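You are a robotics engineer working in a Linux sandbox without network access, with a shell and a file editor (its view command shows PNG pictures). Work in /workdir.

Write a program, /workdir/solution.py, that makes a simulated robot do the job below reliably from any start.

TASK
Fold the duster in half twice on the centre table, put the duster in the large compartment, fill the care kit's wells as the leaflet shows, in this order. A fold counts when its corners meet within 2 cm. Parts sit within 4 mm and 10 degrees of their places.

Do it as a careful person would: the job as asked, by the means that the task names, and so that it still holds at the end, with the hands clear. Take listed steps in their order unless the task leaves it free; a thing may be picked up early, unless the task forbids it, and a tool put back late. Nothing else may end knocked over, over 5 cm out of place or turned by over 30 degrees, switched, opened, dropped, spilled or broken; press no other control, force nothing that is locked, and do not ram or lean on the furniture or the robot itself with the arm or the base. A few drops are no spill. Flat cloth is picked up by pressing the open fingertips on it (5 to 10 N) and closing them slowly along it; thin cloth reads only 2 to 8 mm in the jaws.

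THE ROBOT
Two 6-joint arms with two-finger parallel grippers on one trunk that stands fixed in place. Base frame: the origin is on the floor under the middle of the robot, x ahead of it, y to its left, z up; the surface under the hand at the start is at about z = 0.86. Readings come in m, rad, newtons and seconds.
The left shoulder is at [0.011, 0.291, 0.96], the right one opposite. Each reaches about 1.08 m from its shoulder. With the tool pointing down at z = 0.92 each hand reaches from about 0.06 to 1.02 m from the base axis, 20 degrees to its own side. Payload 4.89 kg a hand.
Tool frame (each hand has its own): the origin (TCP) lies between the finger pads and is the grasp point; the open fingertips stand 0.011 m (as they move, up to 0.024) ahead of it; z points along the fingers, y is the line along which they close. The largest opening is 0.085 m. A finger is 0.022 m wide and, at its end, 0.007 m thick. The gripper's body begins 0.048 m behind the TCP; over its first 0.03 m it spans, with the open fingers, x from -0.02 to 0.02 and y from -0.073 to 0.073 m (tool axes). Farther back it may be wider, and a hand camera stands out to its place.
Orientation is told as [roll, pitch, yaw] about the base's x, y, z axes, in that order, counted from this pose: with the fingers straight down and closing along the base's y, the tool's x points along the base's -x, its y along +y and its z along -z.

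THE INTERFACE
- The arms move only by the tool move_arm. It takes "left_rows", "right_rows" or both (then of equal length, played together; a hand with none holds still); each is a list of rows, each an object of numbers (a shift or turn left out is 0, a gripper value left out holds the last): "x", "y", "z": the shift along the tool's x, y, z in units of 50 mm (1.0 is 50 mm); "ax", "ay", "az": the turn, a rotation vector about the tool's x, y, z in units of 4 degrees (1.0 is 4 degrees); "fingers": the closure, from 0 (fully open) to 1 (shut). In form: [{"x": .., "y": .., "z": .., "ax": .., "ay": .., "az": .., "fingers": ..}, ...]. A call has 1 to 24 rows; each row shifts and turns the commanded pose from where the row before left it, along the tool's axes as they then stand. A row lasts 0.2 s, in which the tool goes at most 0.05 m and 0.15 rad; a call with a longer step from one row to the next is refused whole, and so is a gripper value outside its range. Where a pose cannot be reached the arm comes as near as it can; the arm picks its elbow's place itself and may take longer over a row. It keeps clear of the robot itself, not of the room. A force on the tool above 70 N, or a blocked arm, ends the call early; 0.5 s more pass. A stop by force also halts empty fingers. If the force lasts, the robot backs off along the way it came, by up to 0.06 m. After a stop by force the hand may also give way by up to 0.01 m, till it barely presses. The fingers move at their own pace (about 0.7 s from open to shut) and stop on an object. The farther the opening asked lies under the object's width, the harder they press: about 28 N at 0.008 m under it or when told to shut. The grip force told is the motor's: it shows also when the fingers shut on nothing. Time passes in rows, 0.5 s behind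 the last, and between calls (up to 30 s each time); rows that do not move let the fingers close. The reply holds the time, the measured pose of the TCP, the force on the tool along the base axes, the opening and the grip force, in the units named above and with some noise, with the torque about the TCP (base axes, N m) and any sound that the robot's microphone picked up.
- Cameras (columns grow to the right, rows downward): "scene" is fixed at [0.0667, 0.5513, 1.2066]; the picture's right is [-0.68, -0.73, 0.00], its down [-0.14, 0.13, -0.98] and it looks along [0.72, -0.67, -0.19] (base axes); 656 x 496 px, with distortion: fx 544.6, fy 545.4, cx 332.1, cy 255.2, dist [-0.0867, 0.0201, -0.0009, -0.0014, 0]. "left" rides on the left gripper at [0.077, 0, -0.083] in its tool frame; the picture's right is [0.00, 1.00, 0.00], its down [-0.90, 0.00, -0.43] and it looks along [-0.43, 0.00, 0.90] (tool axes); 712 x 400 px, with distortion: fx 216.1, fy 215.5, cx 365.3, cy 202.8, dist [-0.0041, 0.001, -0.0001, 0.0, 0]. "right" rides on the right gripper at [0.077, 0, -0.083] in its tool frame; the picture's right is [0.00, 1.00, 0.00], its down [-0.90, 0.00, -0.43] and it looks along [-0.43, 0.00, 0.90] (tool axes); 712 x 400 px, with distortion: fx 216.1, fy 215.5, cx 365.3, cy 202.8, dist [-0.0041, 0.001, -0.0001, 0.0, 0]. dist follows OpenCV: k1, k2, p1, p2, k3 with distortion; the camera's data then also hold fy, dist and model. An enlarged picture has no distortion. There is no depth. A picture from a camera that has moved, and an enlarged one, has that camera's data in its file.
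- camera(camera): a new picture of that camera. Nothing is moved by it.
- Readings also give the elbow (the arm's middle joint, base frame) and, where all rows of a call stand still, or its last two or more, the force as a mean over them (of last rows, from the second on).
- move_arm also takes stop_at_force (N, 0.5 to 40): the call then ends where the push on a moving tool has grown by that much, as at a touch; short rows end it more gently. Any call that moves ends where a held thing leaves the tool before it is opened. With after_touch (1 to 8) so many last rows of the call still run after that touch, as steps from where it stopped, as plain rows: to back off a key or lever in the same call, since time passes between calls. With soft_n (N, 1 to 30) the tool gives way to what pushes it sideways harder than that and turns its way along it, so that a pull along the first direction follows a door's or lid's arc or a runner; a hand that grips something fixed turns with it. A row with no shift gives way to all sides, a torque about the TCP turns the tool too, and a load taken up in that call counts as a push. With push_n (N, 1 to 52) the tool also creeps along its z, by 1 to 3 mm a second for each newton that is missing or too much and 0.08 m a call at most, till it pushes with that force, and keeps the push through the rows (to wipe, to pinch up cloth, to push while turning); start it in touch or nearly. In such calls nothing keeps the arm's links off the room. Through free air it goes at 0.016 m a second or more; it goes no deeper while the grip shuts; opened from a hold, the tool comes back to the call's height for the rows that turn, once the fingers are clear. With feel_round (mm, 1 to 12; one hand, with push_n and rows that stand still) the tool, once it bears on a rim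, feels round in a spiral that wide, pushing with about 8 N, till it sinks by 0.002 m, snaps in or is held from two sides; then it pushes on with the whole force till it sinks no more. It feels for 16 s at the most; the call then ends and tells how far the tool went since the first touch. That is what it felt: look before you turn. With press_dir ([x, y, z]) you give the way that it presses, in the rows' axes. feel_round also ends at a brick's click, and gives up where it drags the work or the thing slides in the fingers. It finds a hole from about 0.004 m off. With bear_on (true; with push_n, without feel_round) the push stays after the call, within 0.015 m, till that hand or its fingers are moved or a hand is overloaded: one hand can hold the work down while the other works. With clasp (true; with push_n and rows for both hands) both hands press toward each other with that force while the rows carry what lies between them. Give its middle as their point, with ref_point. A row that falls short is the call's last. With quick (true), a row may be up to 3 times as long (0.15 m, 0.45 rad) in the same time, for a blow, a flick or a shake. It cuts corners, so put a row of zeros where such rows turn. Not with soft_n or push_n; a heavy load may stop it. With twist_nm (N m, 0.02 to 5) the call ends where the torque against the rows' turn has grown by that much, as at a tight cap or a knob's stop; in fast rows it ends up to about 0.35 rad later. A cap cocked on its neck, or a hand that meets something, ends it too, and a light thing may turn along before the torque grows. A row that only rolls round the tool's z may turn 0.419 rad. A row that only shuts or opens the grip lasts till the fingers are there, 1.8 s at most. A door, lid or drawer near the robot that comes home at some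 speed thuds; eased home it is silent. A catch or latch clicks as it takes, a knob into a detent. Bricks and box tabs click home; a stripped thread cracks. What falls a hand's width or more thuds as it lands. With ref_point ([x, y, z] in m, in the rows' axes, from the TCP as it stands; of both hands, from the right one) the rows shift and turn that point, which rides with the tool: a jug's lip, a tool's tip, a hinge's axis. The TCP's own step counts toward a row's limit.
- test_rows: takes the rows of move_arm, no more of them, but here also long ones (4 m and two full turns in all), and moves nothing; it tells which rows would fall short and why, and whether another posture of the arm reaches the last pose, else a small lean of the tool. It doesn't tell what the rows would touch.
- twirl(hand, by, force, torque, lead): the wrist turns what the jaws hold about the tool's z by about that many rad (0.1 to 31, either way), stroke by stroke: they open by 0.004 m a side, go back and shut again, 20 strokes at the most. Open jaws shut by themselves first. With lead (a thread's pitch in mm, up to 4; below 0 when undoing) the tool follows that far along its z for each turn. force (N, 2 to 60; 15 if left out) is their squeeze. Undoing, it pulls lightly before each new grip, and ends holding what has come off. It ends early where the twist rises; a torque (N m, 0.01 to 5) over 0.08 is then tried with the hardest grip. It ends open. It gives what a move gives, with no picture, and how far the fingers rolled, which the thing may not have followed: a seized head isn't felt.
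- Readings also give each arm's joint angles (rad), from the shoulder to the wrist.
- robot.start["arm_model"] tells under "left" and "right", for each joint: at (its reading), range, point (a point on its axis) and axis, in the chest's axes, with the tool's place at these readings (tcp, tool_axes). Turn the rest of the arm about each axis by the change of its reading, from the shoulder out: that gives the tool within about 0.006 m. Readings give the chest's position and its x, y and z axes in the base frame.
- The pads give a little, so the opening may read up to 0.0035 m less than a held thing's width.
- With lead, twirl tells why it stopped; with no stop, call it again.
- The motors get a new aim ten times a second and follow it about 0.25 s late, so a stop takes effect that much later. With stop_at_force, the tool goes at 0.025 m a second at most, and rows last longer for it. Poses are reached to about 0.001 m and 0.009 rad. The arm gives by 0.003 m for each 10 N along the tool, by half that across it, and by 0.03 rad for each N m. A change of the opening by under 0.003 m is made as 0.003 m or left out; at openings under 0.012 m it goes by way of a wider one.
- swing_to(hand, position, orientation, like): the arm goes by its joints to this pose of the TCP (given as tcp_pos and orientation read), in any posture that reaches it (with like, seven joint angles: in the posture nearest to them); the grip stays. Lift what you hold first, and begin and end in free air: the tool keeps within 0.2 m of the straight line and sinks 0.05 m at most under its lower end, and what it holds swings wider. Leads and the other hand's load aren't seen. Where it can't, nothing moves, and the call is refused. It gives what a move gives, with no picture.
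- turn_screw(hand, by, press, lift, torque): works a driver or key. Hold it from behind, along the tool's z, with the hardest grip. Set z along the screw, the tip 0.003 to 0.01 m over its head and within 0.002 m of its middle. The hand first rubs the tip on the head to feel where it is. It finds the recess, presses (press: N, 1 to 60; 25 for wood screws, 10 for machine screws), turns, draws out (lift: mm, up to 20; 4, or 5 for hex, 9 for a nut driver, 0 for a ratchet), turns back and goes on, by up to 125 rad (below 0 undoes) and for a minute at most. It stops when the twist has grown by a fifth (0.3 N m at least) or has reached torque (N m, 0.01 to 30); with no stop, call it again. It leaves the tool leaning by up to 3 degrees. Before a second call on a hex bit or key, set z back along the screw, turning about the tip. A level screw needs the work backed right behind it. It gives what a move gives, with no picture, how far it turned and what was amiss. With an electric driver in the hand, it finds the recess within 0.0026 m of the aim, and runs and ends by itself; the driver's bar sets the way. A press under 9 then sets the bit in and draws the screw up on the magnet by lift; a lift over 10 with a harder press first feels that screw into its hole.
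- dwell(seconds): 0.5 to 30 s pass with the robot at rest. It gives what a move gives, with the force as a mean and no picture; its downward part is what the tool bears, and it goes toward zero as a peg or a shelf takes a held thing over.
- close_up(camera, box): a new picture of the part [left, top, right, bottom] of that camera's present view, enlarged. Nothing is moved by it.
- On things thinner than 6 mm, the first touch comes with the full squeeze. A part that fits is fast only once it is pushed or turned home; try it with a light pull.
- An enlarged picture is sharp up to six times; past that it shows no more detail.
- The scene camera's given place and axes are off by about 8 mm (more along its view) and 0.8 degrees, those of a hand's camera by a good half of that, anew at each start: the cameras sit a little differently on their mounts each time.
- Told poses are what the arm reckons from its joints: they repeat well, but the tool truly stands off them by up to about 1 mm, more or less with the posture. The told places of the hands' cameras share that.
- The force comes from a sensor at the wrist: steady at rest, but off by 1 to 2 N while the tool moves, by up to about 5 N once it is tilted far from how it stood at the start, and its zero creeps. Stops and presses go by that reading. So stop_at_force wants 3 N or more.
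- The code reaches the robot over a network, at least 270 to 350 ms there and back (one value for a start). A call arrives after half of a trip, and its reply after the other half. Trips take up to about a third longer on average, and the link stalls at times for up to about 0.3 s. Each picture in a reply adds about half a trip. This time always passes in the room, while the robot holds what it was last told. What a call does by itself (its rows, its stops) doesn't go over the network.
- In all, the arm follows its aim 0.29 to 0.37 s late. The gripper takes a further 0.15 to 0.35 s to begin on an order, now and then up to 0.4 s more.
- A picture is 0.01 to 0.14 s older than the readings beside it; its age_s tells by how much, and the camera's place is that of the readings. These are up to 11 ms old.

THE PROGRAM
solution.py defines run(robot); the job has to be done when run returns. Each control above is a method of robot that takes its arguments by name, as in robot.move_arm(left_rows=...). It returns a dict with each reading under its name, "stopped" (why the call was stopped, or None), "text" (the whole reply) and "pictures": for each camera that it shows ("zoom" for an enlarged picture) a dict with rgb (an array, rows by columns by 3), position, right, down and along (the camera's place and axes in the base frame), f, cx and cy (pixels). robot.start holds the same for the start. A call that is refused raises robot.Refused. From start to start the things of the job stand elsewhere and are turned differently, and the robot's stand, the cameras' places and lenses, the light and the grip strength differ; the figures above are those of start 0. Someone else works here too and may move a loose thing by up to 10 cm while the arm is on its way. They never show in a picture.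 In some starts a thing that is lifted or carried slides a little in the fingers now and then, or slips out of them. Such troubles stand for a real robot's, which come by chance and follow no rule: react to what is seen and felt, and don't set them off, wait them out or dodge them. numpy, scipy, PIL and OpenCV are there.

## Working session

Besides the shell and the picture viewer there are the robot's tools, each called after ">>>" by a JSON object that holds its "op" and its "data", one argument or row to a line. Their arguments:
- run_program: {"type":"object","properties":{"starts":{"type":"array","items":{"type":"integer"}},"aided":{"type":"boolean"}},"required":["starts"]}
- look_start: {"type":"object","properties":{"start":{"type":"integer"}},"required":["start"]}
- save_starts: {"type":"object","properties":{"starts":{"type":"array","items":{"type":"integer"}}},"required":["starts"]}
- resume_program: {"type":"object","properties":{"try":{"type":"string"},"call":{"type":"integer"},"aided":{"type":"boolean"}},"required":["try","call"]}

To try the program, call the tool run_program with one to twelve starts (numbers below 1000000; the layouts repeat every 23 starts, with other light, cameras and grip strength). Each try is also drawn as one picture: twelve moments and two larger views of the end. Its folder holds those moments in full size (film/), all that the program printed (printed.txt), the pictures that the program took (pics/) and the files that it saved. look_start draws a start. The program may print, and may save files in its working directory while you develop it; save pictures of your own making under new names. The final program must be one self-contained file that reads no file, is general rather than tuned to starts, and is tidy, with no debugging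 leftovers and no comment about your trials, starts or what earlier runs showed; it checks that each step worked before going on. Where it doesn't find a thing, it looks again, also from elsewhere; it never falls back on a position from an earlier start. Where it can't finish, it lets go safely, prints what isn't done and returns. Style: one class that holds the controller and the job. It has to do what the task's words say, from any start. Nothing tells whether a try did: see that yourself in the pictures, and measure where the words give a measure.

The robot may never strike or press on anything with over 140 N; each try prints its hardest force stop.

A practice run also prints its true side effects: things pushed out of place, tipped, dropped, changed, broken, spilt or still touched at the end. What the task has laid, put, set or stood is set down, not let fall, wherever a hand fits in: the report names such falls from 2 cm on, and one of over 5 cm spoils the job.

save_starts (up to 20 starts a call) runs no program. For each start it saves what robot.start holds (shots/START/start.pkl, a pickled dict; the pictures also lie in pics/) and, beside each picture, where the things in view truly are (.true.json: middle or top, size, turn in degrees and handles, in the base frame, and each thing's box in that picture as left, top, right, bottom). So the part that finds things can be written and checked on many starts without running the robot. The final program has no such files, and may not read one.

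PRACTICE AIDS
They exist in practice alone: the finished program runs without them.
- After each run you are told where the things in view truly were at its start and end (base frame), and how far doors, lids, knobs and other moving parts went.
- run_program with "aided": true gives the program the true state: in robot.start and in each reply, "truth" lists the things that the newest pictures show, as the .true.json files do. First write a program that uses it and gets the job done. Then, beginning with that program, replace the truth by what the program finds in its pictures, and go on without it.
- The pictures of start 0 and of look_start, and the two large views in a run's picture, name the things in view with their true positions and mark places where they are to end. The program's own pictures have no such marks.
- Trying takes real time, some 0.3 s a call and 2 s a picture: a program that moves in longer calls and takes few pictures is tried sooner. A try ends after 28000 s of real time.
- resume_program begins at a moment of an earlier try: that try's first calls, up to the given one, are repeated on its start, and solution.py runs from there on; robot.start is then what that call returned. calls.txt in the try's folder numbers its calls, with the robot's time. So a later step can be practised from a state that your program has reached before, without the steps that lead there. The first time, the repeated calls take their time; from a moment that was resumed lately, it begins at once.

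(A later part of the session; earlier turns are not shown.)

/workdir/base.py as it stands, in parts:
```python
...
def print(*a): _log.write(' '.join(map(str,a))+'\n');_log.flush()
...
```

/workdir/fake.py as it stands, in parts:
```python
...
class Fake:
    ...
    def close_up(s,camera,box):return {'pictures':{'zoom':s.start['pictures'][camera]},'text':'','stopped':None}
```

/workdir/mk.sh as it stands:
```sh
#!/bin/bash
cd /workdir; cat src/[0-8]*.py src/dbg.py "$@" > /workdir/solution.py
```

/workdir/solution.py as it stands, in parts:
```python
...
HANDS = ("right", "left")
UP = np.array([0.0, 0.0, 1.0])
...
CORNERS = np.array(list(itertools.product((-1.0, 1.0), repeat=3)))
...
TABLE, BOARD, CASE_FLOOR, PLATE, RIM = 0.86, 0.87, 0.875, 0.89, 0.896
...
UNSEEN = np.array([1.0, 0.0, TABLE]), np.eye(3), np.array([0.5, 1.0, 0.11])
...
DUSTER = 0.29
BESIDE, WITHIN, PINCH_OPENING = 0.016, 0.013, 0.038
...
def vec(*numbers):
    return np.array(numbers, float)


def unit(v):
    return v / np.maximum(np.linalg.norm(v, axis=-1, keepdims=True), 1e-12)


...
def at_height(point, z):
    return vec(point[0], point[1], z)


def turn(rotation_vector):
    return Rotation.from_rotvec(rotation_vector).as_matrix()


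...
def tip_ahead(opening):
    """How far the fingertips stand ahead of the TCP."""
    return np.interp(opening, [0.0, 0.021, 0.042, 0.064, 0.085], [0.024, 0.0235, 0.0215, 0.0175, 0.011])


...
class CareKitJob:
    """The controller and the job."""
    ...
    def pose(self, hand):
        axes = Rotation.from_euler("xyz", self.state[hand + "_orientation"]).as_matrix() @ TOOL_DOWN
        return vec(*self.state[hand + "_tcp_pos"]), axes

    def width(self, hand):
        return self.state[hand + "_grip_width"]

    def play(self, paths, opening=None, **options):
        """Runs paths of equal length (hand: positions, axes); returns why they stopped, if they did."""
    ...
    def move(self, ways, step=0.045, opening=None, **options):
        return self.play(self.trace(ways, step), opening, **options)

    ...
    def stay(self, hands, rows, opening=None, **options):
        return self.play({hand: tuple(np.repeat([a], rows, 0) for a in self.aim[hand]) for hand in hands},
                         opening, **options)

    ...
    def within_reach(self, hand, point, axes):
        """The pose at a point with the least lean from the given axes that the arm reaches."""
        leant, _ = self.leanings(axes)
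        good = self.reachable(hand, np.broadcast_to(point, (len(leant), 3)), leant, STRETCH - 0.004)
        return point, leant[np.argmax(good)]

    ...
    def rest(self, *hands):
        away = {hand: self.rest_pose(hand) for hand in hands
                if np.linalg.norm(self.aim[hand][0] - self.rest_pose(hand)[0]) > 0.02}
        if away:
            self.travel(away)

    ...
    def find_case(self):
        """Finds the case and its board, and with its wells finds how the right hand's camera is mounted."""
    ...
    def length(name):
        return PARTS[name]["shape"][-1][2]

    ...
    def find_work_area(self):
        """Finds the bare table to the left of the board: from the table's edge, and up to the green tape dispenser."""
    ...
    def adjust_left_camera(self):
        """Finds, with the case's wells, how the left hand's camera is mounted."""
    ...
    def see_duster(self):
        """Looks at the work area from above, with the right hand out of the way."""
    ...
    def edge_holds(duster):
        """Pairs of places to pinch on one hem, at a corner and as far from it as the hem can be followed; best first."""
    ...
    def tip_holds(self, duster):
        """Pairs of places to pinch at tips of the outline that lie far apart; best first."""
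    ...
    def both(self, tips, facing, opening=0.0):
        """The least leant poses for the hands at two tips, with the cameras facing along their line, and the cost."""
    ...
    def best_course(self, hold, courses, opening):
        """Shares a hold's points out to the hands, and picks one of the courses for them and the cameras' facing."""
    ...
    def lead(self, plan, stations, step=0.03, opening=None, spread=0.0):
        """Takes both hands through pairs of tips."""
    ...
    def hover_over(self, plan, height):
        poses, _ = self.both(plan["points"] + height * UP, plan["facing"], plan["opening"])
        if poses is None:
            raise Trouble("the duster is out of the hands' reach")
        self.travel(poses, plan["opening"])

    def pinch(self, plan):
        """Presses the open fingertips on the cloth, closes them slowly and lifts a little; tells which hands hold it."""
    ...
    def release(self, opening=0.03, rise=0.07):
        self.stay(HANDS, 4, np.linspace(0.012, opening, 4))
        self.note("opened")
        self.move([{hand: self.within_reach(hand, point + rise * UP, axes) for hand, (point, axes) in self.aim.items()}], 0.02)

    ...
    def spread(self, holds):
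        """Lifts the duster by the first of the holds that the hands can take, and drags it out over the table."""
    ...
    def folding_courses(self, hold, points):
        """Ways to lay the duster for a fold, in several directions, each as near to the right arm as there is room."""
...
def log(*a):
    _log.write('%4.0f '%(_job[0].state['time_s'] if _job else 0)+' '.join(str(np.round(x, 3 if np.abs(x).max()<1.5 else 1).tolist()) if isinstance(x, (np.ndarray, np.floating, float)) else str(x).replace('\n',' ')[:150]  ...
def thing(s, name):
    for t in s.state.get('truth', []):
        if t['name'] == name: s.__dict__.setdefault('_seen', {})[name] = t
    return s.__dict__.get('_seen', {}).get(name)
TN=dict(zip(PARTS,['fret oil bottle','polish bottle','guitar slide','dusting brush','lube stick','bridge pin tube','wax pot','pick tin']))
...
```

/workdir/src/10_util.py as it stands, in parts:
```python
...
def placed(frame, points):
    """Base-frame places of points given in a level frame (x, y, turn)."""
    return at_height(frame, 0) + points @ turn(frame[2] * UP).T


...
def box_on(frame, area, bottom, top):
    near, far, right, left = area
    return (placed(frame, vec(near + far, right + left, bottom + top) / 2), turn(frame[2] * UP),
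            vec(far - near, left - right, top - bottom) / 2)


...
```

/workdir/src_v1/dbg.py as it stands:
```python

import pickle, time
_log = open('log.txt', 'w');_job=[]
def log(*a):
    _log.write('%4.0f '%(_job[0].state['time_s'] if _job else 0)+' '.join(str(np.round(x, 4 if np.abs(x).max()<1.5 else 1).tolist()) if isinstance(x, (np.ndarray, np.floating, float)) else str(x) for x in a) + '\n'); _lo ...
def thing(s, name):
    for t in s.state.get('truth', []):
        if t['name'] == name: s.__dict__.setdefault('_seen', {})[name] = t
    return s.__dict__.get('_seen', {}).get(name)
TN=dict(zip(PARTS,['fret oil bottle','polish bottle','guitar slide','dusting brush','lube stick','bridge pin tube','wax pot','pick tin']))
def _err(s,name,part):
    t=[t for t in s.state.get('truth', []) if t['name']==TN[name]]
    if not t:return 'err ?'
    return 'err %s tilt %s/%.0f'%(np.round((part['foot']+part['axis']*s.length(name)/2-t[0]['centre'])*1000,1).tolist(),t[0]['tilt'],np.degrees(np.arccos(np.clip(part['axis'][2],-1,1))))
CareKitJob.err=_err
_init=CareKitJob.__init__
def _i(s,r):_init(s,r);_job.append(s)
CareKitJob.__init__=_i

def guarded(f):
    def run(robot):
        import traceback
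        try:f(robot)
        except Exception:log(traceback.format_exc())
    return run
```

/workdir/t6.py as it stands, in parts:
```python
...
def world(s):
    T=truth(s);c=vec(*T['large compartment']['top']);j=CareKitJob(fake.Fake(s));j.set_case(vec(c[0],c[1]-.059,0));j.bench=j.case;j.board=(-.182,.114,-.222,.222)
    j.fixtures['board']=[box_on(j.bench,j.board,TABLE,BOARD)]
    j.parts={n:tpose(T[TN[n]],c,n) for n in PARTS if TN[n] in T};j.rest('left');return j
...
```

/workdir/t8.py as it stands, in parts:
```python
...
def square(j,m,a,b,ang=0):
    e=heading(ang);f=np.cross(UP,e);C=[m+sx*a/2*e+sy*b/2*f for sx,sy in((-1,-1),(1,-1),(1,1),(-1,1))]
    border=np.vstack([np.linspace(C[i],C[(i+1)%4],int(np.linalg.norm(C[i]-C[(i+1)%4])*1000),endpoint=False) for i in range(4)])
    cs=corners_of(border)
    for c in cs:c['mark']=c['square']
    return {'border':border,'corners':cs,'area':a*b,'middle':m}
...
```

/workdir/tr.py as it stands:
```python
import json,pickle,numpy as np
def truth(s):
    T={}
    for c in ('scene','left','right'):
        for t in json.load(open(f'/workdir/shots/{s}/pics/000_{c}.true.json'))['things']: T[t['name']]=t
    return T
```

```bash
cd /workdir; cat > e10.py <<'E'
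_exp=open('exp.pkl','wb')
def setup(s):
    s.rest('left');s.find_case();s.rest('right');s.find_work_area()
    s.fixtures['unseen']=[UNSEEN];s.adjust_left_camera();del s.fixtures['unseen']
    for t in s.robot.start['truth']:thing(s,t['name']);s._seen.setdefault(t['name'],t)
    for n,m in TN.items():
        t=thing(s,m)
        if t and t['tilt']<5:s.parts[n]={'foot':vec(*t['centre'])-UP*s.length(n)/2,'axis':UP,'mark':1.0}
def cloth(s):return np.array(thing(s,'duster')['own_corners'])
def unstick(s):
    s.aim={h:s.pose(h) for h in HANDS};s.stay(HANDS,3,.04)
    s.move([{h:s.within_reach(h,at_height(p,max(p[2],1.05)),a) for h,(p,a) in s.aim.items()}],.03)
def flatten(s):
    for _ in range(12):
        try:
            d=s.see_duster();s.note('SEEN %.2f'%(d['area']/DUSTER**2))
            holds=s.edge_holds(d) if d['area']>.33*DUSTER**2 else []
            whole=[h for h in holds if h['whole'] and h['worth']>.27]
            if whole and d['area']>.7*DUSTER**2:
                C=cloth(s);return [int(np.linalg.norm(C[:,:2]-p[:2],axis=1).argmin()) for p in whole[0]['points']]
            s.spread(sorted(holds+s.tip_holds(d),key=lambda h:-h['worth']))
        except Trouble as e:log('TROUBLE',e);unstick(s)
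    raise RuntimeError('not flat')
def cycle(s,pair,v):
    global FOLD_PATH
    FOLD_PATH=(-0.08,0.3),(0.21,0.07),(0.18,0.082),(0.135,0.07),(0.103,0.04+v['h']/2),(0.09,v['h'])
    C=cloth(s);a,b=(at_height(C[i],TABLE+.002) for i in pair);line=unit(b-a);inward=np.cross(UP,line);inward*=np.sign(inward@(C.mean(0)-a))
    if np.linalg.norm(b-a)<.22 or (pair[0]-pair[1])%2==0:return None
    hold={'points':np.array([a+BESIDE*line,b-BESIDE*line])+v['within']*inward,'inward':inward}
    plan=s.best_course(hold,lambda p:s.folding_courses(hold,p),v['opening'])
    if plan is None:return None
    if np.linalg.norm(plan['points'][0]-hold['points'][0])>.01:pair=pair[::-1]
    R={'v':v,'pair':pair,'away':plan['away'],'inward':inward,'t':s.state['time_s']}
    def rec(k):R[k]=cloth(s),s.tips(),vec(s.width('right'),s.width('left'))
    s.hover_over(plan,.03);rec('before')
    held=s.pinch(plan);rec('lifted')
    if not held.all():
        s.release();pickle.dump(R,_exp);_exp.flush();return pair
    path,away=plan['path'],plan['away'];R['line']=unit(path[0][1]-path[0][0])
    s.lead(plan,path[:1],.04);rec('hang');s.lead(plan,path[1:4],.025);rec('look')
    ways=[]
    for tips,share in zip(path[4:],(.6,1)):
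        poses=s.both(tips,plan['facing'])[0];T=turn(share*v['lean']*np.cross(-UP,away))
        ways.append({h:(t-tip_ahead(0)*(T@poses[h][1])[:,2],T@poses[h][1]) for h,t in zip(HANDS,tips)})
    s.move(ways,.015);rec('down')
    o=np.array([.2,.4,.6,.8,1,1])*v['wide'];o[0]=max(o[0],.012);paths={}
    for h in HANDS:
        p,A=s.aim[h];y=A[:,1]*np.sign(A[:,1]@away)
        k=(1 if v['lean'] else -1) if v['wide']>.04 or v['lean'] else 0
        paths[h]=p+np.outer(np.append(0,o[:-1])/2*k,y),np.repeat([A],6,0)
    s.play(paths,o);rec('opened')
    s.move([{h:s.within_reach(h,p-.05*A[:,2]+.01*UP,A) for h,(p,A) in s.aim.items()}],.02);rec('left')
    s.close_up('left',path[-1][1]+vec(.06,.06,0)*CORNERS)
    if v['post']:
        e=path[-1]-v['h']*UP;s.stay(HANDS,2,0.)
        if v['post']=='pat':
            s.lead(plan,[e-.008*away+.04*UP,e-.008*away+.004*UP,e-.008*away+.04*UP],.012)
        else:s.lead(plan,[e+.025*away+.04*UP,e+.025*away+.006*UP,e-.04*away+.006*UP,e-.04*away+.04*UP],.012)
        rec('post')
    pickle.dump(R,_exp);_exp.flush()
    return [i for i in range(4) if i not in pair]
@guarded
def run(robot):
    s=CareKitJob(robot);LIMIT[0]=800;setup(s)
    rng=np.random.default_rng(int(1e6*abs(s.case[0]+s.mount['left'][0]))%99991)
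    while True:
        pair=flatten(s);fails=0
        while pair and fails<2:
            o,w=[(.02,.007),(.027,.009),(.038,.013),(.05,.02)][rng.integers(4)]
            v=dict(opening=o,within=w,h=rng.choice([.008,.018,.03]),lean=rng.choice([0,0,.45,.8]),wide=rng.choice([.03,.06]),post=[None,None,'pat','sweep'][rng.integers(4)])
            try:new=cycle(s,pair,v)
            except Trouble as e:log('TROUBLE',e);unstick(s);new=None
            fails=fails+1 if new and set(new)==set(pair) else 0;pair=new;s.note('CYCLE')
E
./mk.sh e10.py; python3 -c "import ast;ast.parse(open('solution.py').read())"; cat t8.py | head -30; cat fake.py | head -60
```

```text
# cloth planner test on true layouts with the kinematic stand-in
from t6 import *
import solution
def square(j,m,a,b,ang=0):
    e=heading(ang);f=np.cross(UP,e);C=[m+sx*a/2*e+sy*b/2*f for sx,sy in((-1,-1),(1,-1),(1,1),(-1,1))]
    border=np.vstack([np.linspace(C[i],C[(i+1)%4],int(np.linalg.norm(C[i]-C[(i+1)%4])*1000),endpoint=False) for i in range(4)])
    cs=corners_of(border)
    for c in cs:c['mark']=c['square']
    return {'border':border,'corners':cs,'area':a*b,'middle':m}
solution.log=lambda *a:print('  ',*[np.round(x,2) if isinstance(x,(float,np.ndarray)) else x for x in a]) if a[0] in('FOLD','STOW','SPREAD') else 0
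CareKitJob.note=CareKitJob.cloth_err=lambda *a:''
for s in map(int,sys.argv[1:]):
    j=world(s);print(s,j.case);t0=time.time();j.zone=(-.229,.204,.222,.69);j.fixtures['dispenser']=[box_on(j.bench,(-.03,.5,.685,1.2),TABLE,TABLE+.21)]
    j.parts={n:p for n,p in j.parts.items() if p['foot'][1]-j.case[1]<.157}
    j.corner_near=lambda h,p,sd:{'point':p}
    try:
        d=square(j,placed(j.bench,vec(0,.4,TABLE)),.29,.29);j.spread(j.edge_holds(d));j.rest(*HANDS)
        w=j.fold(j.edge_holds(d)[:8],1);m=j.tips().mean(0)+.05*w;m[2]=TABLE;j.rest(*HANDS)
        d=square(j,m,.145,.29,np.arctan2(w[1],w[0]));al=j.rectangle(d)[1]
        w=j.fold([j.side_hold(d,k*al,.016) for k in(-1,1)],2);m=j.tips().mean(0)+.05*w;m[2]=TABLE;j.rest(*HANDS)
        d=square(j,m,.145,.145,np.arctan2(w[1],w[0]));j.stow(d,w);j.rest(*HANDS)
    except Trouble as e:print('  TROUBLE',e)
    print('  %.1fs'%(time.time()-t0),j.robot.n)
# kinematic stand-in for the robot: catches coding errors before a real try
import pickle,numpy as np,json
from scipy.spatial.transform import Rotation as Rot
from tr import truth
D=np.diag([-1.,1,-1])
class Fake:
    class Refused(Exception):pass
    def __init__(s,k):
        s.start=pickle.load(open(f'/workdir/shots/{k}/start.pkl','rb'));s.start['truth']=list(truth(k).values());s.st={a:b for a,b in s.start.items() if a!='pictures'};s.n=0
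    def move_arm(s,**kw):
        for h in('left','right'):
            rows=kw.get(h+'_rows',[]);assert len(rows)<=24;s.n+=len(rows)
            p=np.array(s.st[h+'_tcp_pos']);R=Rot.from_euler('xyz',s.st[h+'_orientation']).as_matrix()@D
            for r in rows:
                d=np.array([r[k] for k in'xyz'])*0.05;a=np.radians([4*r['a'+k] for k in'xyz']);q=3 if kw.get('quick') else 1
                assert np.linalg.norm(d)<=0.05*q and np.linalg.norm(a)<=0.15*q,(d,a)
                p=p+R@d;R=R@Rot.from_rotvec(a).as_matrix()
                if 'fingers' in r:s.st[h+'_grip_width']=max(0.002,0.085*(1-r['fingers']))
            s.st[h+'_tcp_pos']=p.tolist();s.st[h+'_orientation']=Rot.from_matrix(R@D).as_euler('xyz').tolist()
        return dict(s.st,text='',stopped=None)
    def dwell(s,**k):return dict(s.st)
    def camera(s,camera):return {'pictures':{camera:s.start['pictures'][camera]},'text':'','stopped':None}
    def close_up(s,camera,box):return {'pictures':{'zoom':s.start['pictures'][camera]},'text':'','stopped':None}
```

```bash
cd /workdir; cat t6.py | head -20; cat > tmp/a.py <<'E'
import sys,os;os.chdir('/workdir/tmp');sys.argv=['x']
from t8 import *
for k in (3,11):
    j=world(k);j.zone=(-.229,.204,.222,.69);j.fixtures['dispenser']=[box_on(j.bench,(-.03,.5,.685,1.2),TABLE,TABLE+.21)]
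    d=square(j,placed(j.bench,vec(-.04,.42,TABLE)),.29,.29);t0=time.time()
    j.spread(sorted(j.tip_holds(d),key=lambda h:-h['worth']));print(time.time()-t0)
    C=np.array([c['point'] for c in d['corners']]);solution.cloth=lambda s:C;print(C.round(2))
    i=sorted(range(4),key=lambda i:C[i,0])[:2]
    for lean in (0,.8):
        t0=time.time();print(solution.cycle(j,i,dict(opening=.02,within=.007,h=.008,lean=lean,wide=.06,post='sweep')),time.time()-t0,j.robot.n)
E
PYTHONPATH=/workdir:$PYTHONPATH python3 tmp/a.py
```

```text
# planner test on true layouts with the kinematic stand-in
import sys,time,os
os.chdir('tmp');sys.path.insert(0,'..')
from solution import *
import fake
from tr import truth
def tpose(t,c,n):
    m=vec(*t['centre']);h=CareKitJob.length(n)
    if t['tilt']<5:a=UP
    else:
        a=heading(np.radians(t['yaw']+90))
        rel=m-c;out=vec(0,1,0) if rel[1]>.17 else vec(0,-1,0) if (rel[1]<-.3 and abs(a[1])>.7) else vec(-1,0,0)
        if t['tilt']<60:a=np.cos(np.radians(t['tilt']))*UP+np.sin(np.radians(t['tilt']))*out
        else:a=a*np.sign(a@out)
    return {'foot':m-a*h/2,'axis':a,'mark':1}
_sk=CareKitJob.skimming;_pl=CareKitJob.play;F={};last=[0]
def sk(s,w):
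    r=_sk(s,w);F[id(r[0])]=(r,len(w));return r
def pl(s,p,*a,**k):
    if id(p.get('right',[0])[0]) in F:r,n=F[id(p['right'][0])];last[0]='(%d,%dr,%.0f)'%(n,len(r[2]),r[2].max()*1000)Traceback (most recent call last):
  File "/workdir/tmp/a.py", line 2, in <module>
    from t8 import *
  File "/workdir/t8.py", line 2, in <module>
    from t6 import *
  File "/workdir/t6.py", line 3, in <module>
    os.chdir('tmp');sys.path.insert(0,'..')
    ~~~~~~~~^^^^^^^
FileNotFoundError: [Errno 2] No such file or directory: 'tmp'
```

```bash
cd /workdir; sed -i "s#os.chdir('/workdir/tmp');##" tmp/a.py; PYTHONPATH=/workdir:$PYTHONPATH python3 tmp/a.py
```

```text
   SPREAD tips False 0.06 0.01 (-1, -1) 
3.6848268508911133
[[0.59 0.05 0.86]
 [0.88 0.05 0.86]
 [0.88 0.34 0.86]
 [0.59 0.34 0.86]]
[1, 2] 1.1442179679870605 399
[1, 2] 1.104689598083496 563
   SPREAD tips False 0.06 0.0 (1, -1) 
0.8936185836791992
[[ 0.64 -0.04  0.86]
 [ 0.93 -0.04  0.86]
 [ 0.93  0.25  0.86]
 [ 0.64  0.25  0.86]]
[1, 2] 1.2815992832183838 350
[1, 2] 1.3016111850738525 514
```

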